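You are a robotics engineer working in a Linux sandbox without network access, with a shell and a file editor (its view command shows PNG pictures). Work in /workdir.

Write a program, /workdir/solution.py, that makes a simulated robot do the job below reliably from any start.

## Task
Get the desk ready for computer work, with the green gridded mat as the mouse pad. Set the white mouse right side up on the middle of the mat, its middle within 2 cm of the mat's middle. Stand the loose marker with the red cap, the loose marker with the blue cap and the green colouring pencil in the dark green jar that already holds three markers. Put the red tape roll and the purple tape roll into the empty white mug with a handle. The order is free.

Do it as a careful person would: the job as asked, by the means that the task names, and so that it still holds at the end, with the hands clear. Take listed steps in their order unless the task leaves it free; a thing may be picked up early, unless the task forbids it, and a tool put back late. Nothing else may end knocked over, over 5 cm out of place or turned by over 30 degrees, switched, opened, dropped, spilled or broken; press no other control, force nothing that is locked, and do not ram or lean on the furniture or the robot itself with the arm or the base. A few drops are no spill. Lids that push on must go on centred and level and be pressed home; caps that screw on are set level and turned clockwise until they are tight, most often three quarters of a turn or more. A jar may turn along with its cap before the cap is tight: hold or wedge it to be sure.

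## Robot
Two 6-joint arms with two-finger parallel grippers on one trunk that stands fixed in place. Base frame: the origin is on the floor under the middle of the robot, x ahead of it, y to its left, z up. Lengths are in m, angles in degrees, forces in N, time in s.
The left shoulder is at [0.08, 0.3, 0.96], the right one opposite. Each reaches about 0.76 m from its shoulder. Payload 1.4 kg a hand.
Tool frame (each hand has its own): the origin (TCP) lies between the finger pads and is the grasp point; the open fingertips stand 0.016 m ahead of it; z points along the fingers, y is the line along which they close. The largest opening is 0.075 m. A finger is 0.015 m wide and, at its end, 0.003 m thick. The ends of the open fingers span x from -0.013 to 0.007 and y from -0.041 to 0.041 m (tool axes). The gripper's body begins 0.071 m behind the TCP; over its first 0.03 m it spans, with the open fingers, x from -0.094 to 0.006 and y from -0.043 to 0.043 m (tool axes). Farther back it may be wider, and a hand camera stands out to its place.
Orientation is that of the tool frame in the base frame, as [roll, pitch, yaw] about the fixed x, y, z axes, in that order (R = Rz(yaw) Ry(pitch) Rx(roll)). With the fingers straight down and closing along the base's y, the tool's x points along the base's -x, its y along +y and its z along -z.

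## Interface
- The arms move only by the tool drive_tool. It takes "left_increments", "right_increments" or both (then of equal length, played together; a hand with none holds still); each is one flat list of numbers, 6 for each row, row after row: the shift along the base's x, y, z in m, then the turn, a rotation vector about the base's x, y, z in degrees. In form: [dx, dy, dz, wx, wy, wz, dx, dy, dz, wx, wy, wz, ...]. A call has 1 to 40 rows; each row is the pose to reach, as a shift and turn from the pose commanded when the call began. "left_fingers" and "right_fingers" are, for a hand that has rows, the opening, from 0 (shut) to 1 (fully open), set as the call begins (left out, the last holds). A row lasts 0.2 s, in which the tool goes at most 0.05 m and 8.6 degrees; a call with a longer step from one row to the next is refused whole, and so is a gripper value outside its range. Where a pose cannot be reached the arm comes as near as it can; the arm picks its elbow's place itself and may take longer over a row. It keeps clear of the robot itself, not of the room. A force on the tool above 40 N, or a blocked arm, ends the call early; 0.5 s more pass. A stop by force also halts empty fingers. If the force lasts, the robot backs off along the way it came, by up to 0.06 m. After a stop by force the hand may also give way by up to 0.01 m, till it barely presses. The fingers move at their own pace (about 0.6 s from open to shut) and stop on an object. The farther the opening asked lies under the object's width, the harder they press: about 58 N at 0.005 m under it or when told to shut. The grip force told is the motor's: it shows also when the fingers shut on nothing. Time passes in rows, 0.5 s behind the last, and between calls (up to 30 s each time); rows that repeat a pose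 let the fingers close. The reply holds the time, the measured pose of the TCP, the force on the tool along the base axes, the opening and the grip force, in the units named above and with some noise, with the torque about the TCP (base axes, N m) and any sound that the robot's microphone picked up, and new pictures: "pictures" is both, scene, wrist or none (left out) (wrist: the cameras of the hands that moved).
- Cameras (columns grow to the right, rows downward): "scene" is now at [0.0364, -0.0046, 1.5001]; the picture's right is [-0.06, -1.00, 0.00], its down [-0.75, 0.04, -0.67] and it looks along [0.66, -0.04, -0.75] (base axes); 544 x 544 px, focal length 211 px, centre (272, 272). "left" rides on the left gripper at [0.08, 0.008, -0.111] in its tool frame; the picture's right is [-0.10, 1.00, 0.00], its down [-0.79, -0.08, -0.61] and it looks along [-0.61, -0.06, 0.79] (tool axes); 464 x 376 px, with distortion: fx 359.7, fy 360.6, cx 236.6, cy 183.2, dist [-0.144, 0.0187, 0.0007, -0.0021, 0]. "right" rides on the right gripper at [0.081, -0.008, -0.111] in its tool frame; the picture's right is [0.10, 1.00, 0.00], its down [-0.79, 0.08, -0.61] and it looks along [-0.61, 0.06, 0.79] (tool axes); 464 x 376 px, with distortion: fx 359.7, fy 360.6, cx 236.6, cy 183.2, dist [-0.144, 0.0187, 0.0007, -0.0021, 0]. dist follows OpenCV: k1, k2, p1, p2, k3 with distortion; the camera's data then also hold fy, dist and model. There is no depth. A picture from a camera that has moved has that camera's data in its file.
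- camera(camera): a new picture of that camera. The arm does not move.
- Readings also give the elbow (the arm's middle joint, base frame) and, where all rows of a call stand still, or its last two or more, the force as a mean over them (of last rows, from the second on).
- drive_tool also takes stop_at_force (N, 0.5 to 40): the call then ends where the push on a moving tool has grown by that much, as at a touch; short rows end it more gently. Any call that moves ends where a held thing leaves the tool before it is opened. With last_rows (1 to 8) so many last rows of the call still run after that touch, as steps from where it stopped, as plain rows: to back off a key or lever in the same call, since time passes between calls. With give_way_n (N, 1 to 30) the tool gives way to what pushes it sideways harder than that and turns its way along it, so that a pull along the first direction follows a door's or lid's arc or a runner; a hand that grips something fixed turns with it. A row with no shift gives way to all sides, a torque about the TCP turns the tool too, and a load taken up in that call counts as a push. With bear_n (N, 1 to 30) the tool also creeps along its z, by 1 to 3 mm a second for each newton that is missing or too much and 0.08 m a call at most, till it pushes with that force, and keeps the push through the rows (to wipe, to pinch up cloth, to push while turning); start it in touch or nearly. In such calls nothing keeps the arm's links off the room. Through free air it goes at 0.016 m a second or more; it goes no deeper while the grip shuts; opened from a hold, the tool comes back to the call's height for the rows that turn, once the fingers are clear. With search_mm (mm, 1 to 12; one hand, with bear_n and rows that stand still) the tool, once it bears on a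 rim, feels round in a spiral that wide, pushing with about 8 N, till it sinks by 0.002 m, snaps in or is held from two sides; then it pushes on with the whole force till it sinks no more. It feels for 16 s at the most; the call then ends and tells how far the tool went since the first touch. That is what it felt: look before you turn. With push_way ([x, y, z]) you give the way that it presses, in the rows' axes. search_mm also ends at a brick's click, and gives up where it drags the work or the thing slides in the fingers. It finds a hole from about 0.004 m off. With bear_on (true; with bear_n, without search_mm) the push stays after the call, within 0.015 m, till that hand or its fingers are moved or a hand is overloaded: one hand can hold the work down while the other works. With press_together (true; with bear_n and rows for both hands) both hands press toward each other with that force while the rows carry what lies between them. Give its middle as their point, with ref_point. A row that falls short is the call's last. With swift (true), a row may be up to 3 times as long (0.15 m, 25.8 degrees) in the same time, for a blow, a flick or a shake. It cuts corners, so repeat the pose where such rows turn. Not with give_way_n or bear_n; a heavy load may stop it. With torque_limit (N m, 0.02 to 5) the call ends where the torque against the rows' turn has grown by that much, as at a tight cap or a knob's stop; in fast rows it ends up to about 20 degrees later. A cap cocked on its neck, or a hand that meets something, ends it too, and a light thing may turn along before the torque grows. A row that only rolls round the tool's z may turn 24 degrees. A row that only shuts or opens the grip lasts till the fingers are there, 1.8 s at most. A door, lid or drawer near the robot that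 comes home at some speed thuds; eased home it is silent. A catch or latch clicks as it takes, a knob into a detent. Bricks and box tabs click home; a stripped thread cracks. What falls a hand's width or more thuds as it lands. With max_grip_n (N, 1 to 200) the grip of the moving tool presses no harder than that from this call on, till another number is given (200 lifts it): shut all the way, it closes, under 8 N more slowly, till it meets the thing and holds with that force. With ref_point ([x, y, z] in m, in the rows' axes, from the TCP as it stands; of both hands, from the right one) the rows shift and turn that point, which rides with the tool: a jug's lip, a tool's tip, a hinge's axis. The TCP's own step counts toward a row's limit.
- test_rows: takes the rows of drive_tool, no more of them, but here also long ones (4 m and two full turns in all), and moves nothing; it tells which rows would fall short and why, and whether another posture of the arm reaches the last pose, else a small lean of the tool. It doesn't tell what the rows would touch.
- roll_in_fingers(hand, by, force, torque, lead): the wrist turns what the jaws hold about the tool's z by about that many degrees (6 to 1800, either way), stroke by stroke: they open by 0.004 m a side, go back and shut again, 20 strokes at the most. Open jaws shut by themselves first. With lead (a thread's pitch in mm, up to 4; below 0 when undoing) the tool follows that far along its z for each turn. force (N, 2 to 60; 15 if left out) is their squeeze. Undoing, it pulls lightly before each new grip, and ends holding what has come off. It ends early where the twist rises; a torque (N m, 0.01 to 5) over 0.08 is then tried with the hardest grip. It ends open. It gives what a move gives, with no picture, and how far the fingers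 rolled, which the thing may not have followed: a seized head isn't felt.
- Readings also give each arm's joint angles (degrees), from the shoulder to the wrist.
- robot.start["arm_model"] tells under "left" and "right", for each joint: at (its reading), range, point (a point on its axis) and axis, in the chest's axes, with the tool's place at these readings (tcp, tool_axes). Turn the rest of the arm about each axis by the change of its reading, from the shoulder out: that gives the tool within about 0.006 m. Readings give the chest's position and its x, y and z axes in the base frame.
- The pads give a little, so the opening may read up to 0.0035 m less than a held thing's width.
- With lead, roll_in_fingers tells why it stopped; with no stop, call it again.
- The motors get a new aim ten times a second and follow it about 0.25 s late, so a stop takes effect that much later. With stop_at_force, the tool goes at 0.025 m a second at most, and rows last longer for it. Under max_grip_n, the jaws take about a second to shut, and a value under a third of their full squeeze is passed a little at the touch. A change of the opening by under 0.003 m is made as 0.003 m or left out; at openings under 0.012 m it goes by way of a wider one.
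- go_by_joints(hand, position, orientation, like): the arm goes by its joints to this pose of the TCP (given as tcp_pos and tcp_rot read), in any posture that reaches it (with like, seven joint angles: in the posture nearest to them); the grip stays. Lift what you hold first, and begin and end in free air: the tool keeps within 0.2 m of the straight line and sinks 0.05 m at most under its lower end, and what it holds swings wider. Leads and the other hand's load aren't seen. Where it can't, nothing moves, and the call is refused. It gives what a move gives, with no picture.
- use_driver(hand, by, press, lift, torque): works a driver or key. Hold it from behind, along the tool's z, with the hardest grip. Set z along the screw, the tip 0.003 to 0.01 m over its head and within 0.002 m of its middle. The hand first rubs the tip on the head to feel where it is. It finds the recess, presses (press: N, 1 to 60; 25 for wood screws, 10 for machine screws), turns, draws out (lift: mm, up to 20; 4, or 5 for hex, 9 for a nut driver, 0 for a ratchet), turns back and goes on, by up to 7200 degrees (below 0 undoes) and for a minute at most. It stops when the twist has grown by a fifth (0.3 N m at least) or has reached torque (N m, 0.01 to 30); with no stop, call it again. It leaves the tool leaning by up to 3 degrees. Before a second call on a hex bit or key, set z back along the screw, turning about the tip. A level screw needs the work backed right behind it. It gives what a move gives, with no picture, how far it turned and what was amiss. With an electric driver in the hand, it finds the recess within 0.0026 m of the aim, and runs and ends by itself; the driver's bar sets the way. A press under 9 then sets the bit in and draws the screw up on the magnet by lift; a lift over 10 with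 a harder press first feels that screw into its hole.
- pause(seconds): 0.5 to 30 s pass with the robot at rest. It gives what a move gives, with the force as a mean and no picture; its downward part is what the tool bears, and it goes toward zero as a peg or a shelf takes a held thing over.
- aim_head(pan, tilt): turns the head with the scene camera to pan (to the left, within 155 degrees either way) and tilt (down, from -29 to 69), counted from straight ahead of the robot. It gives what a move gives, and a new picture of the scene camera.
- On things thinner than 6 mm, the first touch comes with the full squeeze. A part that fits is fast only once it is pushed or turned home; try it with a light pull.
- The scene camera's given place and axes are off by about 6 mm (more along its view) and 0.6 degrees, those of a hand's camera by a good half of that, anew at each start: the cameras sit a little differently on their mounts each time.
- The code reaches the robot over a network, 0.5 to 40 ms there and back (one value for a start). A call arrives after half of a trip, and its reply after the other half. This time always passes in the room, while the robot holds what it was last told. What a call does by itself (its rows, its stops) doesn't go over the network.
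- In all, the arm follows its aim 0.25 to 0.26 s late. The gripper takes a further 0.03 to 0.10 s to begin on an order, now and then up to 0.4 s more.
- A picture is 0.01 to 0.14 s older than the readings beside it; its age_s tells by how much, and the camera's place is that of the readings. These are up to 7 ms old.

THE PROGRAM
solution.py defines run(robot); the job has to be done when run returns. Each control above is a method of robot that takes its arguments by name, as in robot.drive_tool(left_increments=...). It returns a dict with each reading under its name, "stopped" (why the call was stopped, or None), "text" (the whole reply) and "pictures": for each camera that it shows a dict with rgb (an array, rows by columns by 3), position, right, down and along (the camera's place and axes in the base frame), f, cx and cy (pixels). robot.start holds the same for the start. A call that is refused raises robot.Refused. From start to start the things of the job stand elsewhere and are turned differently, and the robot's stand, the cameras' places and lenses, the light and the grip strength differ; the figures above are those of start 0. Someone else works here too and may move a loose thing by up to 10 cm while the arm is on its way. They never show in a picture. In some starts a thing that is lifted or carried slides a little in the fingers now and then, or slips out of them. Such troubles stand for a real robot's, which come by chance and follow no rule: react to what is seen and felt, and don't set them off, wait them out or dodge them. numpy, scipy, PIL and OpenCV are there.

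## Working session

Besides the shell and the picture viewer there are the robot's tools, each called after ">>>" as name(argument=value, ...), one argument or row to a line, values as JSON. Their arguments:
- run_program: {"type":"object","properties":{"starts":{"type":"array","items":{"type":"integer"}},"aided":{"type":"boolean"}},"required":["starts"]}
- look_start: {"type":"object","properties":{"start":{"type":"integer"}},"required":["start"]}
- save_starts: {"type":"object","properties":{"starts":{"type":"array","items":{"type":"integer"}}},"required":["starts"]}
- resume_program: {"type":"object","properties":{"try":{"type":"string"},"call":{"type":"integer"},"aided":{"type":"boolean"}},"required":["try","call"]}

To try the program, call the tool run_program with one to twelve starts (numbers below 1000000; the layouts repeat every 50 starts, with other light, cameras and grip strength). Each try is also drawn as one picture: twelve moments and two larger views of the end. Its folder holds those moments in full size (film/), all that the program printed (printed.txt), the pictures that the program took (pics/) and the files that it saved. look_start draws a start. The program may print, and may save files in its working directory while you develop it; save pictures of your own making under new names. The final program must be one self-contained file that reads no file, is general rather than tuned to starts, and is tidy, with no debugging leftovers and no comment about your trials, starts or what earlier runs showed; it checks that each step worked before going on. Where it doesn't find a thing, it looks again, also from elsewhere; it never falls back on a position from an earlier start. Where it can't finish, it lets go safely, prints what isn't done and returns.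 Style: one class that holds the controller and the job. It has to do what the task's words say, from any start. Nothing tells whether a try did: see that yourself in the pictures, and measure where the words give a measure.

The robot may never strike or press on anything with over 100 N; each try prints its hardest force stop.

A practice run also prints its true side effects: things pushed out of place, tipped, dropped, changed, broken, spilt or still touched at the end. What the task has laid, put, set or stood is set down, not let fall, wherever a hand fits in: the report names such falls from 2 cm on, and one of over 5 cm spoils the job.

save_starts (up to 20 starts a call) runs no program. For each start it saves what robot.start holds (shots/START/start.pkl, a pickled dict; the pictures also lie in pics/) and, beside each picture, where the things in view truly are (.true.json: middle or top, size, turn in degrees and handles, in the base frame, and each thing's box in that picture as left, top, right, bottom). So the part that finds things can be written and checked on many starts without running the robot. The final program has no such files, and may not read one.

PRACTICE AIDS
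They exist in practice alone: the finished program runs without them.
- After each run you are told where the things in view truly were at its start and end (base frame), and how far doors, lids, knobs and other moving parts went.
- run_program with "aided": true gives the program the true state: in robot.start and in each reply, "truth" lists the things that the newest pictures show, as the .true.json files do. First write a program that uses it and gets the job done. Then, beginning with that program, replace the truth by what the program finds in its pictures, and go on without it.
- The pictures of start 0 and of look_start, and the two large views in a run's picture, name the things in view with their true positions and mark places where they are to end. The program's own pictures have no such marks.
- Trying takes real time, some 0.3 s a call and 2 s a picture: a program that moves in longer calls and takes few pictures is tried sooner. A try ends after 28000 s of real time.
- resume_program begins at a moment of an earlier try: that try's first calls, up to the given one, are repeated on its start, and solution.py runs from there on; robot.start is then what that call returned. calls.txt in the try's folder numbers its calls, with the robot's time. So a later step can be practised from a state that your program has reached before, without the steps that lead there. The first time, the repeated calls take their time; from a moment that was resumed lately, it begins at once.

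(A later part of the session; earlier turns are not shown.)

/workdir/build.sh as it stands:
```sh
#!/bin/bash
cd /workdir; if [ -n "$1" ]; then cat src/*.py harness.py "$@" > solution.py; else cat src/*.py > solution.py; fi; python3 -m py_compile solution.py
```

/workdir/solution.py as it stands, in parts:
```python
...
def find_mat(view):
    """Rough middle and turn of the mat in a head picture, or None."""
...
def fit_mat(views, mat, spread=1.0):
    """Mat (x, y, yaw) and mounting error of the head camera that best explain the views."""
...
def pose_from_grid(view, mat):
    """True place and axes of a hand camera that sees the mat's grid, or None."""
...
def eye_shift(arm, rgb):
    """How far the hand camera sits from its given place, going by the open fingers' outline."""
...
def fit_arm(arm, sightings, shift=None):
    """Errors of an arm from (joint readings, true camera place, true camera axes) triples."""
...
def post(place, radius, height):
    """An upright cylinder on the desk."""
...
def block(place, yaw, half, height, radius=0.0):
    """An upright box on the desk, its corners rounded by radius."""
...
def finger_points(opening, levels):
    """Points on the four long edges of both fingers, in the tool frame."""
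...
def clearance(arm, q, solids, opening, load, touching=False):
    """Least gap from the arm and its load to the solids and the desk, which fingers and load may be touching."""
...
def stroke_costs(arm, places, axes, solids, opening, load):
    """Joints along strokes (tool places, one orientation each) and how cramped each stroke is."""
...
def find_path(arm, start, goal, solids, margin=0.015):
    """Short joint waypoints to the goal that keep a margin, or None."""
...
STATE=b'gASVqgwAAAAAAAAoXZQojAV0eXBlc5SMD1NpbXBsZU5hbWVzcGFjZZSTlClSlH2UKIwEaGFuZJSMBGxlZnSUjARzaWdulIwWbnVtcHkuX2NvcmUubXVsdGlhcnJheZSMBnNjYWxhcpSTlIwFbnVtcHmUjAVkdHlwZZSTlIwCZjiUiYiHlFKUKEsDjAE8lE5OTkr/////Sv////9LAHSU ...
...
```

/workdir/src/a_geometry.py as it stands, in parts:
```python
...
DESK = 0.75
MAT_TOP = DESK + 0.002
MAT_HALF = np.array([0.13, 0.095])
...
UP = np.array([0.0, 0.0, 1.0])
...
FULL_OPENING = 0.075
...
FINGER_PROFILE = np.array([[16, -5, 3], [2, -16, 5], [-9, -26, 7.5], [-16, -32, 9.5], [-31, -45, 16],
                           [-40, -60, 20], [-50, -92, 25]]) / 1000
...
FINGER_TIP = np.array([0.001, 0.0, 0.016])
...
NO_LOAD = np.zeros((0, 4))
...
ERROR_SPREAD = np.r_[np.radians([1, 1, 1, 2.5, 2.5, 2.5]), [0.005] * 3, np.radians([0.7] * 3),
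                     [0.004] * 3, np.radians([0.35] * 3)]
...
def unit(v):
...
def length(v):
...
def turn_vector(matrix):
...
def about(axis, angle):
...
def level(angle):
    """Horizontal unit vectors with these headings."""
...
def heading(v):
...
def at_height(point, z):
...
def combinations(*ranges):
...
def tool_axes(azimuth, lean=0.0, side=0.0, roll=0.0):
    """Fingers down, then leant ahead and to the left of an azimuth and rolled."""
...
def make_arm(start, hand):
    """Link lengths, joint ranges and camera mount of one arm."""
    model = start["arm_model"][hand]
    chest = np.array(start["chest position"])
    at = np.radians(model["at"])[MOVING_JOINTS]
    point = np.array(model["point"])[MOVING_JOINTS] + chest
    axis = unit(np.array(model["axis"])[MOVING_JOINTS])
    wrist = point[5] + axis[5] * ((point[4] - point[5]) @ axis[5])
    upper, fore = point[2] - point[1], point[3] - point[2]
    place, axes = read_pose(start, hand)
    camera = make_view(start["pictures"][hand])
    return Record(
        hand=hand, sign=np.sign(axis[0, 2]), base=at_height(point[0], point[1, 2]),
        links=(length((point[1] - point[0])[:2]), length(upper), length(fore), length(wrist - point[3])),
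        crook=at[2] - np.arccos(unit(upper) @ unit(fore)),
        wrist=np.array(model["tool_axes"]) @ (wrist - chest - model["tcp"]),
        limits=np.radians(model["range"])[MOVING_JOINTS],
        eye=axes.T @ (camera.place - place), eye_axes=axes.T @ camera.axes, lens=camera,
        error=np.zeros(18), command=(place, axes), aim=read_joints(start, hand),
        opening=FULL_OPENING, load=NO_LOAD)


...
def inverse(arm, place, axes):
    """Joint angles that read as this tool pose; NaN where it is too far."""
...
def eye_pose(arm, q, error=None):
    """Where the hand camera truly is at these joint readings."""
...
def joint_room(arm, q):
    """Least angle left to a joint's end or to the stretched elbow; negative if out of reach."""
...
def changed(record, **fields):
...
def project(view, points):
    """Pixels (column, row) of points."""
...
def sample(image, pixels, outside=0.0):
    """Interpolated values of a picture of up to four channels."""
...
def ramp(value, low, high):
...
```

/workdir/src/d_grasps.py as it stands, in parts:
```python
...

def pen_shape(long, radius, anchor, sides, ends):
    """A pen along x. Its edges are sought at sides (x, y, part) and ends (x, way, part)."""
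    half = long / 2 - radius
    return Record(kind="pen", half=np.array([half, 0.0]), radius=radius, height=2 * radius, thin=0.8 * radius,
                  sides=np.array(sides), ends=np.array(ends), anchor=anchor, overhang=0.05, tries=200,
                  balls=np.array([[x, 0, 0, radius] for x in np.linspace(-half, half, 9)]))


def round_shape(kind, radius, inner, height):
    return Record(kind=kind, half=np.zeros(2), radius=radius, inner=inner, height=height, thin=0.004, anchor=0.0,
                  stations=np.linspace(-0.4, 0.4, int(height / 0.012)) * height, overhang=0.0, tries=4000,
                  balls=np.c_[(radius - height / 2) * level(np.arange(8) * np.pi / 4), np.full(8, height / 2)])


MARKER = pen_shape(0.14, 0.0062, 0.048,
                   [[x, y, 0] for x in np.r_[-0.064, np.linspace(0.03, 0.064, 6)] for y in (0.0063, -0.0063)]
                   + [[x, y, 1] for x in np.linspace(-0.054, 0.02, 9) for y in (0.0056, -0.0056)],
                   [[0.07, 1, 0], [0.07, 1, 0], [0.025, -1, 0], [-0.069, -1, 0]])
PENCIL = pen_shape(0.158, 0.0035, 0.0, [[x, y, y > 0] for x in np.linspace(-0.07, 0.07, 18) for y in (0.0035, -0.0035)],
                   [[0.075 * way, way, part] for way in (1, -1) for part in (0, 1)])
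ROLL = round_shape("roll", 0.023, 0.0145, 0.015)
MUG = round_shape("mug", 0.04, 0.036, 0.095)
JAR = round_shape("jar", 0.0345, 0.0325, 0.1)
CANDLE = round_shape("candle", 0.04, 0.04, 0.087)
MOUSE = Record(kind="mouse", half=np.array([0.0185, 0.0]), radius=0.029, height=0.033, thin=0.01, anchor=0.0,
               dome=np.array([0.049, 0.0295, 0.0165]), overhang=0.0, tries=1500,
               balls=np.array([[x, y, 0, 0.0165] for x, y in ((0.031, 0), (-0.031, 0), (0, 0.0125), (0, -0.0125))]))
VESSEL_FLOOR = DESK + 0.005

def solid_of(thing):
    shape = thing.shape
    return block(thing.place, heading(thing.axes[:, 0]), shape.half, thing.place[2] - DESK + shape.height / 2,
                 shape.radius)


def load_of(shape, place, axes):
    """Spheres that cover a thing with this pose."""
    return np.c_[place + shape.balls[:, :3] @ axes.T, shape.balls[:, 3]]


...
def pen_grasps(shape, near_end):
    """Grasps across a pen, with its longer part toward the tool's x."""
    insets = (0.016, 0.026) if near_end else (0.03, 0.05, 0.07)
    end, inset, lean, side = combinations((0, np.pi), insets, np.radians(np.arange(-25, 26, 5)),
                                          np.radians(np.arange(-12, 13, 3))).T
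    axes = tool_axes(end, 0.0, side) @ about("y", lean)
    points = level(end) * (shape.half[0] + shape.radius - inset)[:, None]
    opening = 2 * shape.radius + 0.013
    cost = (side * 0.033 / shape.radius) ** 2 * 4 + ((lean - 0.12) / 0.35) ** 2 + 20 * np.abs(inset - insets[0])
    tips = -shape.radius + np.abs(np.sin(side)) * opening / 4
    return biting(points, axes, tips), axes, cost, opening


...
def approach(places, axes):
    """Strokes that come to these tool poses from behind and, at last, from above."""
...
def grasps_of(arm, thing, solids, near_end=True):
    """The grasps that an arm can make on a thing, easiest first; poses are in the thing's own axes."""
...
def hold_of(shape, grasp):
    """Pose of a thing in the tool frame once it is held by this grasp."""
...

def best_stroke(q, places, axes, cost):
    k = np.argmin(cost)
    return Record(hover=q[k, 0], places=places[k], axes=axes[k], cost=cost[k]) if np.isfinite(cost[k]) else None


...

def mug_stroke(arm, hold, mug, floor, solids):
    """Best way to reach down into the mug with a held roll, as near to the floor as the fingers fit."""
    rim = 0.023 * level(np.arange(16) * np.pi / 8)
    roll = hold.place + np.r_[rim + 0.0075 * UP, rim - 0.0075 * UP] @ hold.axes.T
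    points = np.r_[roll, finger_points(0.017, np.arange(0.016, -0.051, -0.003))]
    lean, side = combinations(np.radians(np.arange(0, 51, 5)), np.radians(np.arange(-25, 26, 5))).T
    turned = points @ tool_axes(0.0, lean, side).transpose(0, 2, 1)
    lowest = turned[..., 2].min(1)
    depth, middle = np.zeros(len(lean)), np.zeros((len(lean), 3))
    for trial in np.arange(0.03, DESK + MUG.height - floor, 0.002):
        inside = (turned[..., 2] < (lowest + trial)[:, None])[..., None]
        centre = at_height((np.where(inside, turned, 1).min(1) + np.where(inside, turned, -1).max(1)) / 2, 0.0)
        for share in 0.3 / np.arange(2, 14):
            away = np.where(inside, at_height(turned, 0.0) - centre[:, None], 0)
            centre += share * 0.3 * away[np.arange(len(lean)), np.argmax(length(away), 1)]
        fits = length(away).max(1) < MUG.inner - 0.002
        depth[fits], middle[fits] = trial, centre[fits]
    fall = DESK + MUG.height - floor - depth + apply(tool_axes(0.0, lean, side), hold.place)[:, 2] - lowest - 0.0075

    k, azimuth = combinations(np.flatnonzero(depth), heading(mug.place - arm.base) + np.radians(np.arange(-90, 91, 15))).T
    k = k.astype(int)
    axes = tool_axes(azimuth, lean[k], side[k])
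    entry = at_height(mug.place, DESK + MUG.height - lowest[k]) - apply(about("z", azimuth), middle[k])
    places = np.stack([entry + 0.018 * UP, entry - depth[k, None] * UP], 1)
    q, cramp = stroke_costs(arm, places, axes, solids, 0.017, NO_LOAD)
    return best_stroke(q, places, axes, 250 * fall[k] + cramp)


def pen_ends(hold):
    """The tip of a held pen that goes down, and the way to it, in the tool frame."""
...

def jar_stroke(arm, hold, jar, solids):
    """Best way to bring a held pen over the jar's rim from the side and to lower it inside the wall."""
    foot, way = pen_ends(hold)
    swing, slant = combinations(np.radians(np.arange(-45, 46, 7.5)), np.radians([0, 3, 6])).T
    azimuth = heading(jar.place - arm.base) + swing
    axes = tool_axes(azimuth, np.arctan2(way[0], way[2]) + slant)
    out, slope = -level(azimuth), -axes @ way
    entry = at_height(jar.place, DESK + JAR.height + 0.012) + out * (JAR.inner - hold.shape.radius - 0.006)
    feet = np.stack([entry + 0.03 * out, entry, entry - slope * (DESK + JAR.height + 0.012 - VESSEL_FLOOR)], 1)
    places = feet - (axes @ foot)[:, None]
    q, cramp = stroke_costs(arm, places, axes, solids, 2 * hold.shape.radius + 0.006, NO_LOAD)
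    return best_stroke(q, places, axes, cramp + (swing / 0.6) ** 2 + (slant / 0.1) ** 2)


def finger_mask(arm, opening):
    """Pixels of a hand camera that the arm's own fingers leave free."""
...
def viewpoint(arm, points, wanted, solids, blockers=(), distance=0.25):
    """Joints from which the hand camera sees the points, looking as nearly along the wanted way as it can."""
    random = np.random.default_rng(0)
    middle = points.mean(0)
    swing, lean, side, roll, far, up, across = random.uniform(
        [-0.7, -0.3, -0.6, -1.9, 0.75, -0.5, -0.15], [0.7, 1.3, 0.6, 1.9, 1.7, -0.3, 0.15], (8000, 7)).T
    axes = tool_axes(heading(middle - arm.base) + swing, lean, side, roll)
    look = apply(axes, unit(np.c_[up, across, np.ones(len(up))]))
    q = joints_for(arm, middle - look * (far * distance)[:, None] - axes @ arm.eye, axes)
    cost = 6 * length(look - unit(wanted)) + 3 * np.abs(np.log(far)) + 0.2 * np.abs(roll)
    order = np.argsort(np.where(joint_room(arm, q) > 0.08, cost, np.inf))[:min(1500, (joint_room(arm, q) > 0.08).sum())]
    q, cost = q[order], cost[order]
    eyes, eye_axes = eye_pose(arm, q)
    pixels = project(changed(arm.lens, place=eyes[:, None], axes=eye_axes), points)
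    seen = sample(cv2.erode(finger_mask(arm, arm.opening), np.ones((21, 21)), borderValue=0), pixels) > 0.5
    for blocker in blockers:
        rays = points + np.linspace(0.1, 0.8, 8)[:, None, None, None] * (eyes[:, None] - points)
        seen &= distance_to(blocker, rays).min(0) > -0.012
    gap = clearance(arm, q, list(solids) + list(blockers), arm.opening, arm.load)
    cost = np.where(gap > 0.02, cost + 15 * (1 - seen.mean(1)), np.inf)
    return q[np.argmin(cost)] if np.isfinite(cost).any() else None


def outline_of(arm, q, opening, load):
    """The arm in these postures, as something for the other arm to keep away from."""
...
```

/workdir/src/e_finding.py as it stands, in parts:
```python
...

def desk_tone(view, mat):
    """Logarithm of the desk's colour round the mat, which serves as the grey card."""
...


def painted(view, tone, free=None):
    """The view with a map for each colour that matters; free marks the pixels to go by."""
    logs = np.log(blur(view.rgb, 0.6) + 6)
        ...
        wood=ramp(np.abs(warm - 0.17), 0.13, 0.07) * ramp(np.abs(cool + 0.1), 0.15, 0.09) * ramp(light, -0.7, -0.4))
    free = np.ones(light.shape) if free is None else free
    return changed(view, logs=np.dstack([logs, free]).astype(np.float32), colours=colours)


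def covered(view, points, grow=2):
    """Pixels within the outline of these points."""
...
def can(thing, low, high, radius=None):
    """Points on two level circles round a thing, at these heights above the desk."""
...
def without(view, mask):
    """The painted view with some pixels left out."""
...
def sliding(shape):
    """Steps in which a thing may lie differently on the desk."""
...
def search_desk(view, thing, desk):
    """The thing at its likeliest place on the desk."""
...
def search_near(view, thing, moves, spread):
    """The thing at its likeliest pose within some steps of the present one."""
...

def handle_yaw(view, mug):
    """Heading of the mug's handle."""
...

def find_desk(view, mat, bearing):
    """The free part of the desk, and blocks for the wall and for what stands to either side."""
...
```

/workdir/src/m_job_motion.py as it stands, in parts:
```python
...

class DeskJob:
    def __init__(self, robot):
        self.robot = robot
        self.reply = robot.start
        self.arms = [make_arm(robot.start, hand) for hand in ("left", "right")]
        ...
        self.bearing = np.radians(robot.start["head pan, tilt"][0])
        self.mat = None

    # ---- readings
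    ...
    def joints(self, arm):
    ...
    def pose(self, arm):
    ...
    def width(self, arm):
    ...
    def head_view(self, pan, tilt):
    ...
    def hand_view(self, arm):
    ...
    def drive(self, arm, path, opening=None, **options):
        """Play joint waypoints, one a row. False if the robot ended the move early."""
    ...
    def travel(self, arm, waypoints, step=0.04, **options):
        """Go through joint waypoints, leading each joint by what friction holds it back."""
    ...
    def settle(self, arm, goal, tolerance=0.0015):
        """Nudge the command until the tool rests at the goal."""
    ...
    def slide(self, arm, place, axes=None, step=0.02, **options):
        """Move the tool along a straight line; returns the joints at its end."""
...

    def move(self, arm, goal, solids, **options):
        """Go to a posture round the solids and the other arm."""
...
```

```bash
cd /workdir && cp -r src src_v1 && python3 - <<'E'
import re
def sub(f,a,b,n=1):
    s=open(f).read(); assert a in s,(f,a); open(f,'w').write(s.replace(a,b) if n==0 else s.replace(a,b,n))
f='src/a_geometry.py'
sub(f,"opening=FULL_OPENING, load=NO_LOAD)","opening=FULL_OPENING, hold=None, load=NO_LOAD, tone=None)")
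f='src/d_grasps.py'
sub(f,'''def pen_shape(long, radius, anchor, sides, ends):''','''def pen_shape(long, radius, anchor, sides, ends):''')
sub(f,'''sides=np.array(sides), ends=np.array(ends), anchor=anchor, overhang=0.05, tries=200,
''','''sides=np.array(sides), ends=np.array(ends), anchor=anchor, overhang=0.05, tries=200,
                  pinched=2 * radius, released=2 * radius + 0.007,
''')
sub(f,'''overhang=0.0, tries=4000,
''','''overhang=0.0, tries=4000,
                  pinched=radius - inner + 0.002, released=radius - inner + 0.0105,
''')
sub(f,'''overhang=0.0, tries=1500,
''','''overhang=0.0, tries=1500, pinched=0.057,
''')
s=open(f).read()
a=s.index('def solid_of(thing):'); b=s.index('def load_of(')
s=s[:a]+'''def make_thing(name, shape, colours, vessel=None):
    """Something to be found on the desk; place is None while it is not known to lie there."""
    return Record(name=name, shape=shape, colours=colours, vessel=vessel, place=None, axes=None,
                  missed_at=None, done=False, failures=0, relays=0)


def solids_of(thing):
    """The body of a thing on the desk, and then what stands out of it."""
    shape, yaw = thing.shape, heading(thing.axes[:, 0])
    solids = [block(thing.place, yaw, shape.half, shape.height + 0.001, shape.radius)]
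    if shape is MUG:
        solids.append(block(thing.place + 0.055 * level(yaw), yaw, (0.016, 0.0), 0.085, 0.007))
    if shape is JAR:
        solids.append(post(thing.place, 0.028, 0.15))
    return solids


'''+s[b:]
s=s.replace("insets = (0.016, 0.026) if near_end else (0.03, 0.05, 0.07)","insets = (0.016, 0.026) if near_end else (0.05, 0.07, 0.03, 0.016)")
a=s.index('def best_stroke('); b=s.index('def mug_stroke(')
s=s[:a]+'''def cheapest(strokes, extra=0.0):
    """The best of many strokes, or None."""
    cost = strokes.cost + extra
    if not np.isfinite(cost).any():
        return None
    k = np.argmin(cost)
    return Record(joints=strokes.joints[k], places=strokes.places[k], axes=strokes.axes[k], cost=strokes.cost[k])


def apart(axes, others):
    """Roughly the angle between orientations."""
    return np.linalg.norm(axes - others, axis=(-2, -1)) / np.sqrt(2)


def lay_strokes(arm, hold, spots, yaws, cost, solids):
    """Ways to lay the held thing down on these spots, each turned by the yaw that goes with it."""
    axes = about("z", yaws) @ hold.axes.T
    places = approach(spots + hold.shape.height / 2 * UP - axes @ hold.place, axes)
    q, cramp = stroke_costs(arm, places, axes, solids, hold.opening, load_of(hold.shape, hold.place, hold.axes))
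    return Record(joints=q, places=places, axes=axes, cost=cost + cramp)


'''+s[b:]
s=s.replace('''def mug_stroke(arm, hold, mug, floor, solids):
    """Best way to reach down''','''def mug_strokes(arm, hold, mug, floor, solids):
    """Ways to reach down''')
s=s.replace('''    return best_stroke(q, places, axes, 250 * fall[k] + cramp)''','''    return Record(joints=q, places=places, axes=axes, cost=cramp + (fall[k] / 0.017) ** 3)''')
s=s.replace('''def jar_stroke(arm, hold, jar, solids):
    """Best way to bring''','''def jar_strokes(arm, hold, jar, solids):
    """Ways to bring''')
s=s.replace('''    return best_stroke(q, places, axes, cramp + (swing / 0.6) ** 2 + (slant / 0.1) ** 2)''','''    return Record(joints=q, places=places, axes=axes, cost=cramp + (swing / 0.6) ** 2 + (slant / 0.1) ** 2)''')
s=s.replace("finger_mask(arm, arm.opening), np.ones((21, 21))","finger_mask(arm, FULL_OPENING), np.ones((21, 21))")
s=s.replace("list(solids) + list(blockers), arm.opening, arm.load)","list(solids) + list(blockers), FULL_OPENING, NO_LOAD)")
open(f,'w').write(s)

f='src/e_finding.py'
s=open(f).read()
a=s.index('def desk_tone('); b=s.index('def painted(')
s=s[:a]+'''def desk_tone(views, mat, free):
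    """Logarithm of the desk's colour round the mat, which serves as a camera's grey card."""
    local = combinations(np.arange(-0.17, 0.17, 0.004), np.arange(-0.14, 0.14, 0.004))
    beyond = (np.abs(local) - MAT_HALF).max(1)
    ring = at_height(mat, DESK) + at_height(local[(beyond > 0.008) & (beyond < 0.035)], 0.0) @ about("z", mat[2]).T
    pixels = np.concatenate([sample(np.dstack([view.rgb, free]), project(view, ring)) for view in views])
    return np.log(np.median(pixels[pixels[:, 3] > 0.99, :3], 0) + 6)


'''+s[b:]
s=s.replace("def painted(view, tone, free=None):","def painted(view, tone, free):").replace("    free = np.ones(light.shape) if free is None else free\n","")
a=s.index('def handle_yaw(')
s=s[:a]+'''def colour_within(view, thing):
    """Area of a thing's colour in the mouth of its vessel, or just above it."""
    vessel = thing.vessel
    region = can(vessel, MUG.height, MUG.height, MUG.inner) if vessel.shape is MUG else can(vessel, 0.11, 0.15, 0.042)
    pixel = length(region.mean(0) - view.place) / view.focus[0]
    return (view.colours[thing.colours[0]][covered(view, region, 0)] > 0.7).sum() * pixel ** 2


'''+s[a:]
open(f,'w').write(s)

f='src/m_job_motion.py'
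s=open(f).read()
s=s.replace('''class DeskJob:
    def __init__(self, robot):''','''class DeskJob:
    """The robot, what is known of the desk, and the steps of the job. A step that fails raises RuntimeError."""

    def __init__(self, robot):''')
s=s.replace('''        self.mat = None
''','''        self.mat, self.desk, self.furniture = None, None, []
        self.mug = make_thing("white mug", MUG, ("white", None))
        self.jar = make_thing("dark green jar", JAR, ("olive", None))
        self.standing = [self.mug, self.jar, make_thing("candle", CANDLE, ("dark", None))]
        self.mouse = make_thing("white mouse", MOUSE, ("white",))
        self.loose = [make_thing("red tape roll", ROLL, ("red", "red"), self.mug),
                      make_thing("purple tape roll", ROLL, ("purple", "purple"), self.mug),
                      make_thing("marker with the red cap", MARKER, ("red", "white"), self.jar),
                      make_thing("marker with the blue cap", MARKER, ("blue", "white"), self.jar),
                      make_thing("green pencil", PENCIL, ("green", "green"), self.jar), self.mouse]
''')
a=s.index('    def move(self, arm, goal')
s=s[:a]+'''    def lower(self, arm, place, axes):
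        """Bring the tool down to a place in short steps, as far as it goes freely; returns the height left."""
        way = self.pose(arm)[0] - place
        for left in np.r_[np.arange(length(way) - 0.015, 0.012, -0.015), 0.008, 0.004, 0.0]:
            goal = place + left * unit(way)
            self.slide(arm, goal, axes, step=0.01)
            if self.pose(arm)[0][2] > goal[2] + 0.006:
                break
        return self.pose(arm)[0][2] - place[2]

    def move(self, arm, goal, solids=None, **options):
        """Go to a posture round the things on the desk and the other arm."""
        solids = (solids or self.solids()) + [self.outline(self.other(arm))]
        path = find_path(arm, self.joints(arm), goal, solids)
        if path is None or not self.travel(arm, path, **options):
            raise RuntimeError(f"the {arm.hand} arm does not get through")

    def grip(self, arm, opening):
        self.drive(arm, [arm.aim] * 3, opening)
        arm.opening = self.width(arm)

    def other(self, arm):
        return self.arms[arm is self.arms[0]]

    def outline(self, arm):
        return outline_of(arm, self.joints(arm), arm.opening, arm.load)

    def solids(self, *left_out):
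        """What the arms keep away from, but for some things."""
        names = [thing.name for thing in left_out]
        return self.furniture + [solid for thing in self.standing + self.loose
                                 if thing.place is not None and thing.name not in names for solid in solids_of(thing)]

    def folded(self, arm, azimuth):
        """Joints that hold the hand high and close to its shoulder."""
        return inverse(arm, at_height(arm.base + 0.29 * level(azimuth), DESK + 0.27), tool_axes(azimuth, 0.25))

    def park(self, arm):
        """Swing the arm outward until it no longer hides the desk from the head."""
        outward = -arm.sign
        goal = self.folded(arm, outward * min(np.radians(35) + 1.6 * max(outward * self.bearing, 0), np.radians(135)))
        if length(goal - self.joints(arm)) > 0.08:
            self.move(arm, goal)

    def park_both(self):
        for arm in sorted(self.arms, key=lambda arm: -self.pose(arm)[0][2]):
            self.park(arm)

'''
open(f,'w').write(s)
E
cat > src/n_job_calibration.py <<'E'
    # ---- calibration

    def calibrate(self):
        for arm in self.arms:
            self.travel(arm, [self.folded(arm, arm.sign * self.joints(arm)[0])])
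        self.calibrate_head()
        self.survey(self.loose)
        for arm in self.arms:
            if not any(self.calibrate_arm(arm, seed) for seed in range(3)):
                raise RuntimeError(f"the {arm.hand} hand's camera cannot make out the mat's grid")

    def calibrate_head(self):
        for offset in np.radians([0, 45, -45, 90, -90]):
            mat = find_mat(self.head_view(self.bearing + offset, np.radians(50)))
            if mat is not None:
                break
            self.park_both()
        else:
            raise RuntimeError("the mat is nowhere to be seen")
        self.bearing = heading(mat)
        self.park_both()
        views = [self.head_view(self.bearing + pan, tilt)
                 for pan, tilt in np.radians([[0, 68], [40, 55], [-40, 55], [-25, 30], [25, 30], [0, 28]])]
        found = find_mat(views[0])
        self.mat, self.head_error = fit_mat(views, mat if found is None else found)

    def calibration_poses(self, arm, solids, seed):
        """Postures from which the hand camera sees the mat, chosen to tell the most about the arm."""
        middle = at_height(self.mat, MAT_TOP)
        lean, side, roll, distance, dx, dy = np.random.default_rng(seed).uniform(
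            [-0.3, -0.7, -2.0, 0.2, -0.04, -0.04], [1.0, 0.7, 2.0, 0.34, 0.04, 0.04], (6000, 6)).T
        axes = tool_axes(heading(middle - arm.base), lean, side, roll)
        look = axes @ unit([-0.45, 0, 0.89])
        places = middle + np.c_[dx, dy, 0 * dx] - look * distance[:, None] - axes @ arm.eye
        q = inverse(arm, places, axes)
        q = q[(joint_room(arm, q) > 0.08) & (places[:, 2] > DESK + 0.13) & (look[:, 2] < -0.6)
              & (places[:, 2] + (axes @ arm.eye)[:, 2] > DESK + 0.2) & (length((places - middle)[:, :2]) < 0.14)]
        q = q[clearance(arm, q, solids, FULL_OPENING, NO_LOAD) > 0.02]
        place, axes = eye_pose(arm, q, np.zeros(18))
        slopes = []
        for error in np.diag(ERROR_SPREAD):
            moved, turned = eye_pose(arm, q, error)
            slopes.append(np.c_[(moved - place) / 0.001, turn_vector(turned @ axes.transpose(0, 2, 1)) / 0.003])
        slopes = np.stack(slopes, -1)
        gains = slopes.transpose(0, 2, 1) @ slopes
        known, chosen = np.eye(18), []
        for _ in range(8):
            chosen.append(np.argmax(np.linalg.slogdet(known + gains)[1]))
            known = known + gains[chosen[-1]]
            gains[length(q - q[chosen[-1]]) < 0.3] = 0
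        return sorted(q[chosen], key=lambda joints: joints[5])

    def calibrate_arm(self, arm, seed):
        """Measure the arm's errors over the mat; False if the pictures do not bear them out."""
        solids = [changed(solid, radius=solid.radius + 0.02, top=solid.top + 0.02) for solid in self.solids()]
        sightings, views = [], []
        for q in self.calibration_poses(arm, solids, seed):
            self.move(arm, q, solids)
            views.append(self.hand_view(arm))
            seen = pose_from_grid(views[-1], self.mat)
            if seen is not None:
                sightings.append((self.joints(arm), *seen))
                arm.error = fit_arm(arm, sightings)
        self.park(arm)
        if self.follow_mat(self.overview()) or len(sightings) < 6:
            arm.error = np.zeros(18)
            return False
        arm.error = fit_arm(arm, sightings, eye_shift(arm, np.mean([view.rgb for view in views], 0)))
        arm.tone = desk_tone(views, self.mat, finger_mask(arm, FULL_OPENING))
        return sum(length(eye_pose(arm, q)[0] - place) < 0.003 for q, place, _ in sightings) >= 6

E
cat > src/o_job_looking.py <<'E'
    # ---- looking

    def overview(self, pan=0.0, tilt=0.45):
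        """The desk as the head sees it; it is largest toward the picture's edge."""
        view = self.head_view(self.bearing + pan, tilt)
        free = np.ones(view.rgb.shape[:2])
        return painted(view, desk_tone([view], self.mat, free), free)

    def close_view(self, arm):
        return painted(self.hand_view(arm), arm.tone, finger_mask(arm, self.width(arm)))

    def look_at(self, points, way, distance):
        """A close view of some points, from the nearer arm that gets there."""
        for arm in sorted(self.arms, key=lambda arm: length(points.mean(0) - arm.base)):
            q = viewpoint(arm, points, way, self.solids(), distance=distance)
            if q is not None:
                self.park(self.other(arm))
                self.move(arm, q, opening=FULL_OPENING)
                return self.close_view(arm)
        return self.overview()

    def follow_mat(self, view):
        """Note the mat's new place if it has been moved, and tell whether it has."""
        found = find_mat(view)
        mat = self.mat if found is None else fit_mat([view], found, 0.01)[0]
        moved = length((mat - self.mat)[:2]) + 0.1 * abs(np.sin(mat[2] - self.mat[2])) > 0.006
        self.mat = mat if moved else self.mat
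        return moved

    def uncluttered(self, view, thing):
        """The view without the tall things that would be mistaken for this one."""
        for tall in self.standing:
            if tall is not thing and tall.place is not None:
                view = without(view, covered(view, can(tall, 0.0, tall.shape.height + 0.04 * (tall is self.jar)), 1))
        return view

    def locate(self, view, thing, doubted=None):
        """Search the whole desk for a thing, but not at a doubted place; True if it is found."""
        view = self.uncluttered(view, thing)
        if doubted is not None:
            view = without(view, covered(view, can(changed(thing, place=doubted), 0.0, thing.shape.height)))
        found = search_desk(view, thing, self.desk)
        thing.place, thing.axes = (found.place, found.axes) if found.score > 0.42 else (None, None)
        if thing is self.mug and thing.place is not None:
            thing.axes = about("z", handle_yaw(view, thing))
        return thing.place is not None

    def survey(self, things):
        """Look over the desk for these things, with the arms out of the way."""
        self.park_both()
        view = self.overview()
        self.follow_mat(view)
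        if self.desk is None:
            self.desk, self.furniture = find_desk(view, self.mat, self.bearing)
        for thing in self.standing:
            if thing.place is None or search_near(view, thing, sliding(thing.shape) / 2, 1).score < 0.35:
                self.locate(view, thing, thing.missed_at)
        for thing in things:
            self.locate(view, thing, thing.missed_at)

    def further_views(self):
        """The desk from other turns of the head, and then part by part from the hands."""
        yield from (self.overview(pan, tilt) for pan, tilt in ((0.5, 0.6), (-0.5, 0.6)))
        corners = combinations((-0.06, 0.06), (-0.06, 0.06), (0.0,))
        for aside, ahead in ((0.7, -0.45), (0.7, 0.6), (0.0, 0.6), (0.0, -0.45), (-0.7, -0.45), (-0.7, 0.6)):
            middle = np.r_[self.desk.half * [ahead, aside], DESK]
            yield self.look_at(self.desk.place + (middle + corners) @ self.desk.axes.T, -UP, 0.3)

    def seek(self, thing):
        """Look for a thing from more and more places."""
        if not any(self.locate(view, thing) for view in self.further_views()):
            raise RuntimeError(f"the {thing.name} is nowhere to be seen")

    def measure(self, view, thing):
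        """Correct the pose of a thing from a close view; returns how far it was off."""
        found = search_near(view, thing, sliding(thing.shape), 6)
        if found.score < 0.35:
            thing.missed_at, thing.place = thing.place, None
            raise RuntimeError(f"the {thing.name} is not where it was seen")
        shift = length(found.place - thing.place) + thing.shape.half[0] * apart(found.axes, thing.axes)
        thing.place, thing.axes, thing.missed_at = found.place, found.axes, None
        return shift

    def measure_hold(self, view, arm, thing):
        """Correct how a thing lies in the fingers; returns the view without it."""
        tool, axes = self.pose(arm)
        held = changed(thing, place=tool + axes @ arm.hold.place, axes=axes @ arm.hold.axes)
        swivel = 0.04 * axes[:, 1]
        moves = np.array([np.r_[0.002 * axes[:, 0], 0, 0, 0], np.r_[0.001 * axes[:, 2], 0, 0, 0],
                          np.r_[np.cross(swivel, held.place - tool - axes @ FINGER_TIP), swivel]])
        found = search_near(view, held, moves, 8)
        if found.score > 0.4 and found.seen > 0.4:
            held = found
            self.carry(arm, changed(arm.hold, place=(held.place - tool) @ axes, axes=axes.T @ held.axes))
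        balls = load_of(thing.shape, held.place, held.axes)
        corners = balls[:, None, :3] + balls[:, None, 3:] * combinations(*[(-1, 1)] * 3)
        return without(view, covered(view, corners.reshape(-1, 3)))

    def inspect(self, vessel):
        """Make sure of a vessel from close by; returns the view."""
        if vessel.place is None:
            self.seek(vessel)
        way = level(self.bearing) * (0.35 if vessel is self.mug else 0.8) - UP
        view = self.look_at(can(vessel, 0.03, vessel.shape.height + 0.02)[::4], way, 0.28)
        self.measure(view, vessel)
        return view

E
cat > src/p_job_handling.py <<'E'
    # ---- planning

    def deliveries(self, arm, thing, hold):
        """The strokes that bring a held thing to where it belongs."""
        if thing.vessel is self.mug:
            floor = VESSEL_FLOOR + ROLL.height * sum(other.done for other in self.loose if other.vessel is self.mug)
            return mug_strokes(arm, hold, self.mug, floor, self.solids(thing, self.mug))
        if thing.vessel is self.jar:
            return jar_strokes(arm, hold, self.jar, self.solids(thing, self.jar) + solids_of(self.jar)[:1])
        ahead = self.desk.axes[:, 0] * np.copysign(1, self.desk.axes[:, 0] @ thing.axes[:, 0])
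        swings = np.radians(np.arange(-40, 41, 10))
        return lay_strokes(arm, hold, at_height(self.mat, MAT_TOP), heading(ahead) + swings, (swings / 0.3) ** 2,
                           self.solids(thing))

    def direct_grasp(self, arm, thing):
        """The best grasp after which the same hand can deliver the thing, or None."""
        options, tried = [], set()
        for grasp in grasps_of(arm, thing, self.solids(thing)):
            hold = hold_of(thing.shape, grasp)
            style = tuple(np.round(np.r_[hold.place[:2] / 0.01, hold.axes[0, 2] / 0.05]))
            if style not in tried:
                tried.add(style)
                stroke = cheapest(self.deliveries(arm, thing, hold))
                options += [changed(grasp, cost=grasp.cost + stroke.cost, relay=None)] if stroke else []
            if len(options) > 7 or len(tried) > 23:
                break
        return min(options, key=lambda grasp: grasp.cost, default=None)

    def relay_stroke(self, arm, thing, hold, taker):
        """The best way to lay a held thing on the mat within easy reach of an arm, or None."""
        x, y, yaws = combinations(np.linspace(-0.08, 0.08, 5), np.linspace(-0.06, 0.06, 5), np.arange(24) * np.pi / 12).T
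        spots = at_height(self.mat, MAT_TOP) + at_height(np.c_[x, y], 0.0) @ about("z", self.mat[2]).T
        far = np.maximum(*(length((spots - each.base)[:, :2]) for each in (arm, taker)))
        askew = np.sin(yaws - heading(spots - taker.base)) * thing.shape.half[0]
        strokes = lay_strokes(arm, hold, spots, yaws, 0.0, self.solids(thing))
        return cheapest(strokes, 30 * ramp(far, 0.4, 1.4) + (askew / 0.03) ** 2 + 5 * np.hypot(x, y))

    def relay_grasp(self, arm, thing, taker):
        """The best grasp to lay a thing on the mat, from where the taker delivers it, or None."""
        for grasp in grasps_of(arm, thing, self.solids(thing), near_end=False)[:40:8]:
            hold = hold_of(thing.shape, grasp)
            stroke = self.relay_stroke(arm, thing, hold, taker)
            if stroke:
                laid = changed(thing, place=stroke.places[-1] + stroke.axes @ hold.place, axes=stroke.axes @ hold.axes)
                onward = self.direct_grasp(taker, laid)
                return onward and changed(grasp, cost=grasp.cost + stroke.cost + onward.cost + 3, relay=taker)
        return None

    def plan(self, thing):
        """The best grasp on a thing; its relay is the arm that takes over on the mat, if one has to."""
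        options = [grasp for grasp in (self.direct_grasp(arm, thing) for arm in self.arms) if grasp]
        if thing.relays < 2 + thing.failures and not any(grasp.cost < 7 for grasp in options):
            options += filter(None, (self.relay_grasp(arm, thing, taker) for arm in self.arms for taker in self.arms))
        if not options:
            raise RuntimeError(f"there is no way to take hold of the {thing.name}")
        return min(options, key=lambda grasp: grasp.cost)

    # ---- handling

    def carry(self, arm, hold):
        arm.hold, arm.load = hold, load_of(hold.shape, hold.place, hold.axes) if hold else NO_LOAD

    def holds(self, arm):
        """Whether the fingers are as far apart as what they should hold."""
        return arm.hold is not None and abs(self.width(arm) - arm.hold.shape.pinched) < 0.004

    def check_hold(self, arm, thing):
        if not self.holds(arm):
            raise RuntimeError(f"the {thing.name} is not in the hand")

    def release(self, arm, opening):
        self.grip(arm, opening)
        self.carry(arm, None)

    def reach_for(self, thing):
        """Hold a hand over a thing and see exactly how it lies; returns the grasp."""
        for _ in range(4):
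            grasp = self.plan(thing)
            self.park(self.other(grasp.arm))
            self.move(grasp.arm, grasp.hover, opening=grasp.opening)
            if self.measure(self.close_view(grasp.arm), thing) < 0.006:
                return grasp
        raise RuntimeError(f"the {thing.name} does not lie still")

    def pick(self, thing, grasp):
        arm, axes = grasp.arm, thing.axes @ grasp.axes
        hover, above, place = approach((thing.place + thing.axes @ grasp.place)[None], axes[None])[0]
        try:
            self.slide(arm, above, axes)
            self.settle(arm, self.slide(arm, place + 0.015 * UP, axes, step=0.01))
            self.slide(arm, place, axes, step=0.008)
            self.grip(arm, 0.0)
            tool, turned = self.pose(arm)
            hold = hold_of(thing.shape, grasp)
            hold.place[[0, 2]] = ((thing.place - tool) @ turned)[[0, 2]]
            self.carry(arm, hold)
            if self.holds(arm):
                thing.place = None
            else:
                self.release(arm, grasp.opening)
        finally:
            self.slide(arm, above, axes, step=0.01)
            self.slide(arm, hover, axes)
        self.check_hold(arm, thing)

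    def lay(self, arm, thing, stroke):
        """Set the held thing down on the mat and let go."""
        if stroke is None:
            raise RuntimeError(f"there is no room for the {thing.name} on the mat")
        hover, above, place = stroke.places
        self.move(arm, stroke.joints[0])
        self.check_hold(arm, thing)
        try:
            self.settle(arm, self.slide(arm, above, stroke.axes))
            self.lower(arm, place - 0.002 * UP, stroke.axes)
            thing.place, thing.axes = place + stroke.axes @ arm.hold.place, stroke.axes @ arm.hold.axes
            self.release(arm, arm.hold.opening)
        finally:
            self.slide(arm, above, stroke.axes, step=0.012)
            self.slide(arm, hover, stroke.axes)

    def watch(self, arm, stroke):
        """Bring the other hand to where its camera sees the jar and the held pen from the side."""
        watcher = self.other(arm)
        foot, way = pen_ends(arm.hold)
        pen = stroke.places[0] + (foot - np.outer([0.0, 0.06, 0.11], way)) @ stroke.axes.T
        side = stroke.axes[:, 1] * np.sign(stroke.axes[:, 1] @ (pen[0] - watcher.base))
        q = viewpoint(watcher, np.r_[pen, can(self.jar, 0.05, JAR.height)[::6]], side - 0.5 * UP,
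                      self.solids() + [self.outline(arm)], [outline_of(arm, stroke.joints, arm.opening, NO_LOAD)], 0.28)
        if q is None:
            raise RuntimeError("the other hand cannot get a view of the jar")
        self.move(watcher, q, opening=FULL_OPENING)

    def view_of_vessel(self, arm, thing):
        """A close view of the vessel before which the hand stands, without that hand's fingers."""
        view = self.close_view(arm if thing.vessel is self.mug else self.other(arm))
        if thing.vessel is self.jar:
            tool, axes = self.pose(arm)
            view = without(view, covered(view, tool + finger_points(arm.opening, FINGER_PROFILE[:, 0]) @ axes.T))
        return view

    def line_up(self, arm, thing, blocked):
        """Bring the held thing before its vessel and measure both; returns a stroke unlike the blocked ones."""
        stroke = None
        for _ in range(4):
            strokes = self.deliveries(arm, thing, arm.hold)
            extra = sum(8 * ramp(apart(strokes.axes, axes), 0.5, 0.0) for axes in blocked)
            last, stroke = stroke, cheapest(strokes, extra + (15 * apart(strokes.axes, stroke.axes) if stroke else 0))
            if stroke is None:
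                raise RuntimeError(f"the {thing.name} cannot be brought into the {thing.vessel.name}")
            if last and length(stroke.places - last.places).max() < 0.012 and apart(stroke.axes, last.axes) < 0.1:
                self.settle(arm, self.slide(arm, stroke.places[0], stroke.axes, step=0.01))
                return stroke
            if thing.vessel is self.jar:
                self.watch(arm, stroke)
            self.move(arm, stroke.joints[0])
            self.settle(arm, stroke.joints[0])
            view = self.view_of_vessel(arm, thing)
            self.check_hold(arm, thing)
            self.measure(self.measure_hold(view, arm, thing), thing.vessel)
        raise RuntimeError(f"the {thing.name} does not stay before the {thing.vessel.name}")

    def put_in(self, arm, thing):
        """Lower the held thing into its vessel and let go; where it sticks, try from another side."""
        blocked = []
        while arm.hold and len(blocked) < 3:
            stroke = self.line_up(arm, thing, blocked)
            way_out = list(stroke.places[-2::-1])
            try:
                self.slide(arm, stroke.places[-2], stroke.axes, step=0.008)
                if self.lower(arm, stroke.places[-1], stroke.axes) < 0.014:
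                    self.release(arm, thing.shape.released)
                    if thing.vessel is self.jar:
                        way_out = [stroke.places[-1] + 0.04 * unit(at_height(-stroke.axes[:, 2], 0.5))]
            finally:
                for place in way_out:
                    self.slide(arm, place, stroke.axes, step=0.012)
            blocked.append(stroke.axes)
        if arm.hold:
            raise RuntimeError(f"the {thing.name} does not go into the {thing.vessel.name}")

    def is_in(self, thing, view):
        return colour_within(view, thing) > 0.5e-4

    def put_away(self, thing):
        """Bring one thing to its place, or to the mat for another grasp."""
        if thing.vessel and thing.vessel.place is None:
            self.inspect(thing.vessel)
        if thing.place is None:
            thing.done = bool(thing.vessel) and self.is_in(thing, self.inspect(thing.vessel))
            if thing.done:
                return
            self.seek(thing)
        grasp = self.reach_for(thing)
        arm = grasp.arm
        self.pick(thing, grasp)
        if grasp.relay:
            thing.relays += 1
            self.lay(arm, thing, self.relay_stroke(arm, thing, arm.hold, grasp.relay))
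        elif thing.vessel:
            self.put_in(arm, thing)
            if not (self.is_in(thing, self.view_of_vessel(arm, thing)) or self.is_in(thing, self.inspect(thing.vessel))):
                raise RuntimeError(f"the {thing.name} is not to be seen in the {thing.vessel.name}")
            thing.done = True
        else:
            self.lay(arm, thing, cheapest(self.deliveries(arm, thing, arm.hold)))
            self.measure(self.close_view(arm), thing)
            if length((thing.place - self.mat)[:2]) > 0.008:
                raise RuntimeError("the mouse is off the middle of the mat")
            thing.done = True

    def recover(self, thing):
        """Lay down what a hand still holds."""
        for arm in self.arms:
            if self.holds(arm):
                self.park(self.other(arm))
                self.lay(arm, thing, self.relay_stroke(arm, thing, arm.hold, arm))
            elif arm.hold:
                self.release(arm, arm.hold.opening)

    # ---- the whole job

    def attempt(self, step, *arguments):
        """Run a step and tell whether it worked."""
        try:
            step(*arguments)
            return True
        except (RuntimeError, self.robot.Refused) as error:
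            print(f"Trouble: {error}.")
            return False

    def pending(self):
        return [thing for thing in self.loose if not thing.done and thing.failures < 6]

    def check_result(self):
        """Take up again whatever is not in its place after all."""
        self.survey(self.loose)
        for thing in self.loose:
            if thing.done and thing.place is not None:
                thing.done = thing is self.mouse and length((thing.place - self.mat)[:2]) < 0.014
                thing.failures += not thing.done

    def tidy(self):
        self.calibrate()
        for vessel in (self.jar, self.mug):
            self.attempt(self.inspect, vessel)
        while self.pending():
            thing = min(self.pending(), key=lambda thing: thing.failures // 3)
            self.survey(self.pending())
            if not self.attempt(self.put_away, thing):
                thing.failures += 1
                if not any(self.attempt(self.recover, thing) for _ in range(3)):
                    raise RuntimeError(f"the {thing.name} could not be laid down")
            if not self.pending():
                self.check_result()

    def work(self):
        self.attempt(self.tidy)
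        self.attempt(self.park_both)
        left = [thing.name for thing in self.loose if not thing.done]
        print("Not done: " + ", ".join(left) + "." if left else "The desk is ready.")


def run(robot):
    DeskJob(robot).work()
E
cat > harness.py <<'E'


import pickle as _pk, traceback as _tb, time as _tm, copy as _cp
_LOG=[]; _F=open('dbg.txt','w'); _VIEWS={}; _STATES={}
np.set_printoptions(precision=3,suppress=True,linewidth=200)
def dbg(*a): print(f'[{len(_LOG)-1+_OFF[0]}]',*a,file=_F,flush=True)
_OFF=[0]
class _Rec:
    def __init__(s,r): s._r=r; s.start=r.start; s.Refused=r.Refused; _LOG.append(('start',{},r.start))
    def __getattr__(s,n):
        def f(**k):
            o=getattr(s._r,n)(**k); _LOG.append((n,k,o))
            ex=[l for l in o['text'].split('\n') if not l.startswith(('left_','right_','time_s','chest','head','taken')) and 'joints allow' not in l]
            if ex or o.get('stopped'): dbg('  reply:',o.get('stopped'),ex)
            return o
        return f
def _save():
    for n,k,r in _LOG:
        for p in (r.get('pictures') or {}).values():
            if 'rgb' in p: p['png']=cv2.imencode('.png',p.pop('rgb'))[1]
    _pk.dump(_LOG,open('log.pkl','wb')); _pk.dump((_VIEWS,_STATES),open('extra.pkl','wb'))
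_NAMES={'pen':('paint marker','colouring pencil'),'roll':('washi tape roll',),'mouse':('wireless mouse',),'jar':('marker jar',),'mug':('blank mug',)}
def _terr(t):
    T=[u for u in _LOG[-1][2].get('truth',[]) if u['name'] in _NAMES.get(t.shape.kind,())]
    if not T: return ''
    P=[np.array(u['centre'])-(level(np.radians(u['yaw']))*.0185 if t.shape is MUG else 0) for u in T]
    return 'err '+str((min([t.place-p for p in P],key=length)*1000).round().astype(int))
def mm(v): return (np.asarray(v)*1000).round().astype(int)
def _wrap(owner,name,after=None,before=None):
    f=owner[name] if isinstance(owner,dict) else getattr(owner,name)
    def g(*a,**k):
        if before: before(*a,**k)
        t0=_tm.time(); r=f(*a,**k)
        if after: after(r,_tm.time()-t0,*a,**k)
        return r
    owner.__setitem__(name,g) if isinstance(owner,dict) else setattr(owner,name,g)
def _state(j):
    d={k:v for k,v in vars(j).items() if k not in('robot','reply')}
    keep=[a.lens.rgb for a in j.arms]
    for a in j.arms: a.lens.rgb=None
    b=_pk.dumps(d)
    for a,r in zip(j.arms,keep): a.lens.rgb=r
    return b
def _unstate(j,b):
    d=_pk.loads(b); ref=j.standing+j.loose; vars(j).update(d)
    for t,r in zip(j.standing+j.loose,ref): t.shape=r.shape
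    for a in j.arms:
        a.lens.rgb=np.zeros((376,464,3),'f4')
        if a.hold: a.hold.shape=[t.shape for t in ref if t.shape.kind==a.hold.shape.kind and t.shape.radius==a.hold.shape.radius][0]
G=globals()
_wrap(G,'search_desk',lambda r,dt,v,t,d: dbg(f'   desk {t.name[-12:]} {r.score:.2f}',mm(r.place[:2]),round(np.degrees(heading(r.axes[:,0]))),_terr(r)))
_wrap(G,'search_near',lambda r,dt,v,t,m,s: s>1 and dbg(f'   near {t.name[-12:]} {r.score:.2f} seen {r.seen:.2f} shift',mm(r.place-t.place),f'{np.degrees(apart(r.axes,t.axes)):.1f}deg',_terr(r)) or (s<=1 and r.score<.5 and dbg(f'   still {t.name} {r.score:.2f}')))
_wrap(G,'colour_within',lambda r,dt,v,t: dbg(f'   within {t.name} {r*1e4:.2f}'))
_wrap(G,'find_desk',lambda r,dt,*a: dbg('desk',[(mm(b.place[:2]),mm(b.half)) for b in [r[0]]+r[1]],np.degrees(heading(r[0].axes[:,0])).round(1)))
_wrap(G,'fit_arm',lambda r,dt,a,S,sh=None: sh is not None and dbg('fit',a.hand,len(S),np.degrees(r[:6]).round(1),'resid',[round(1000*length(eye_pose(a,q,r)[0]-p),1) for q,p,_ in S]))
_wrap(G,'find_path',lambda r,dt,*a,**k: (r is None or len(r)>1) and dbg('   path',None if r is None else len(r),f'{dt:.1f}s'))
def _keepview(r,dt,j,*a): _VIEWS[len(_LOG)-1]=(r.place,r.axes,_state(j))
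_wrap(DeskJob,'hand_view',_keepview); _wrap(DeskJob,'head_view',_keepview)
_wrap(DeskJob,'calibrate_head',lambda r,dt,j: dbg('mat',mm(j.mat[:2]),np.degrees(j.mat[2]).round(1),j.head_error))
_wrap(DeskJob,'follow_mat',lambda r,dt,j,v: r and dbg('MAT MOVED',j.mat))
def _sv(j,things): _STATES[len(_LOG)-1+_OFF[0]]=_state(j); dbg('survey t=',j.reply['time_s'])
_wrap(DeskJob,'survey',before=_sv)
_wrap(DeskJob,'plan',lambda g,dt,j,t: dbg(f' plan {t.name} {g.arm.hand} cost {g.cost:.1f} relay {g.relay and g.relay.hand} {dt:.0f}s z',(t.axes@g.axes)[:,2].round(2)))
_wrap(DeskJob,'grip',lambda r,dt,j,a,o: dbg(f'  grip {o:.3f} -> {j.width(a)}',mm(j.pose(a)[0]),j.reply[a.hand+'_wrist_force']))
_wrap(DeskJob,'lower',lambda r,dt,j,a,p,R: dbg('  lower left',mm(j.pose(a)[0]-p),j.reply[a.hand+'_wrist_force']))
_wrap(DeskJob,'line_up',lambda r,dt,j,a,t,b: dbg(f'  lined up cost {r.cost:.1f}',mm(r.places[-1]),r.axes[:,2].round(2),'hold',mm(a.hold.place),'err',mm(j.pose(a)[0]-r.places[0])))
_print=print
def _attempt(s,step,*a):
    try: step(*a); return True
    except (RuntimeError,s.robot.Refused) as e: _print(f'Trouble: {e}.'); dbg('TROUBLE',e,[f.name for f in _tb.extract_tb(e.__traceback__) if f.name not in('g','_attempt')]); return False
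DeskJob.attempt=_attempt
def main(robot):
    j=DeskJob(robot)
    if 'STATE' in G:
        import base64; _OFF[0]=STATE_AT; _unstate(j,base64.b64decode(STATE)); j.calibrate=lambda:None
        _i=j.inspect; n=[0]
        def once(v):
            n[0]+=1
            if n[0]>2: return _i(v)
        j.inspect=once
    j.work(); dbg('end t=',j.reply['time_s'])
def run(robot):
    try: main(_Rec(robot))
    except Exception: print(_tb.format_exc()[-1500:]); dbg(_tb.format_exc())
    finally: _save()
E
echo "" > empty.py; ./build.sh empty.py && wc -l solution.py; python3 -m pyflakes solution.py 2>/dev/null | head
```

```text
1648 solution.py
```

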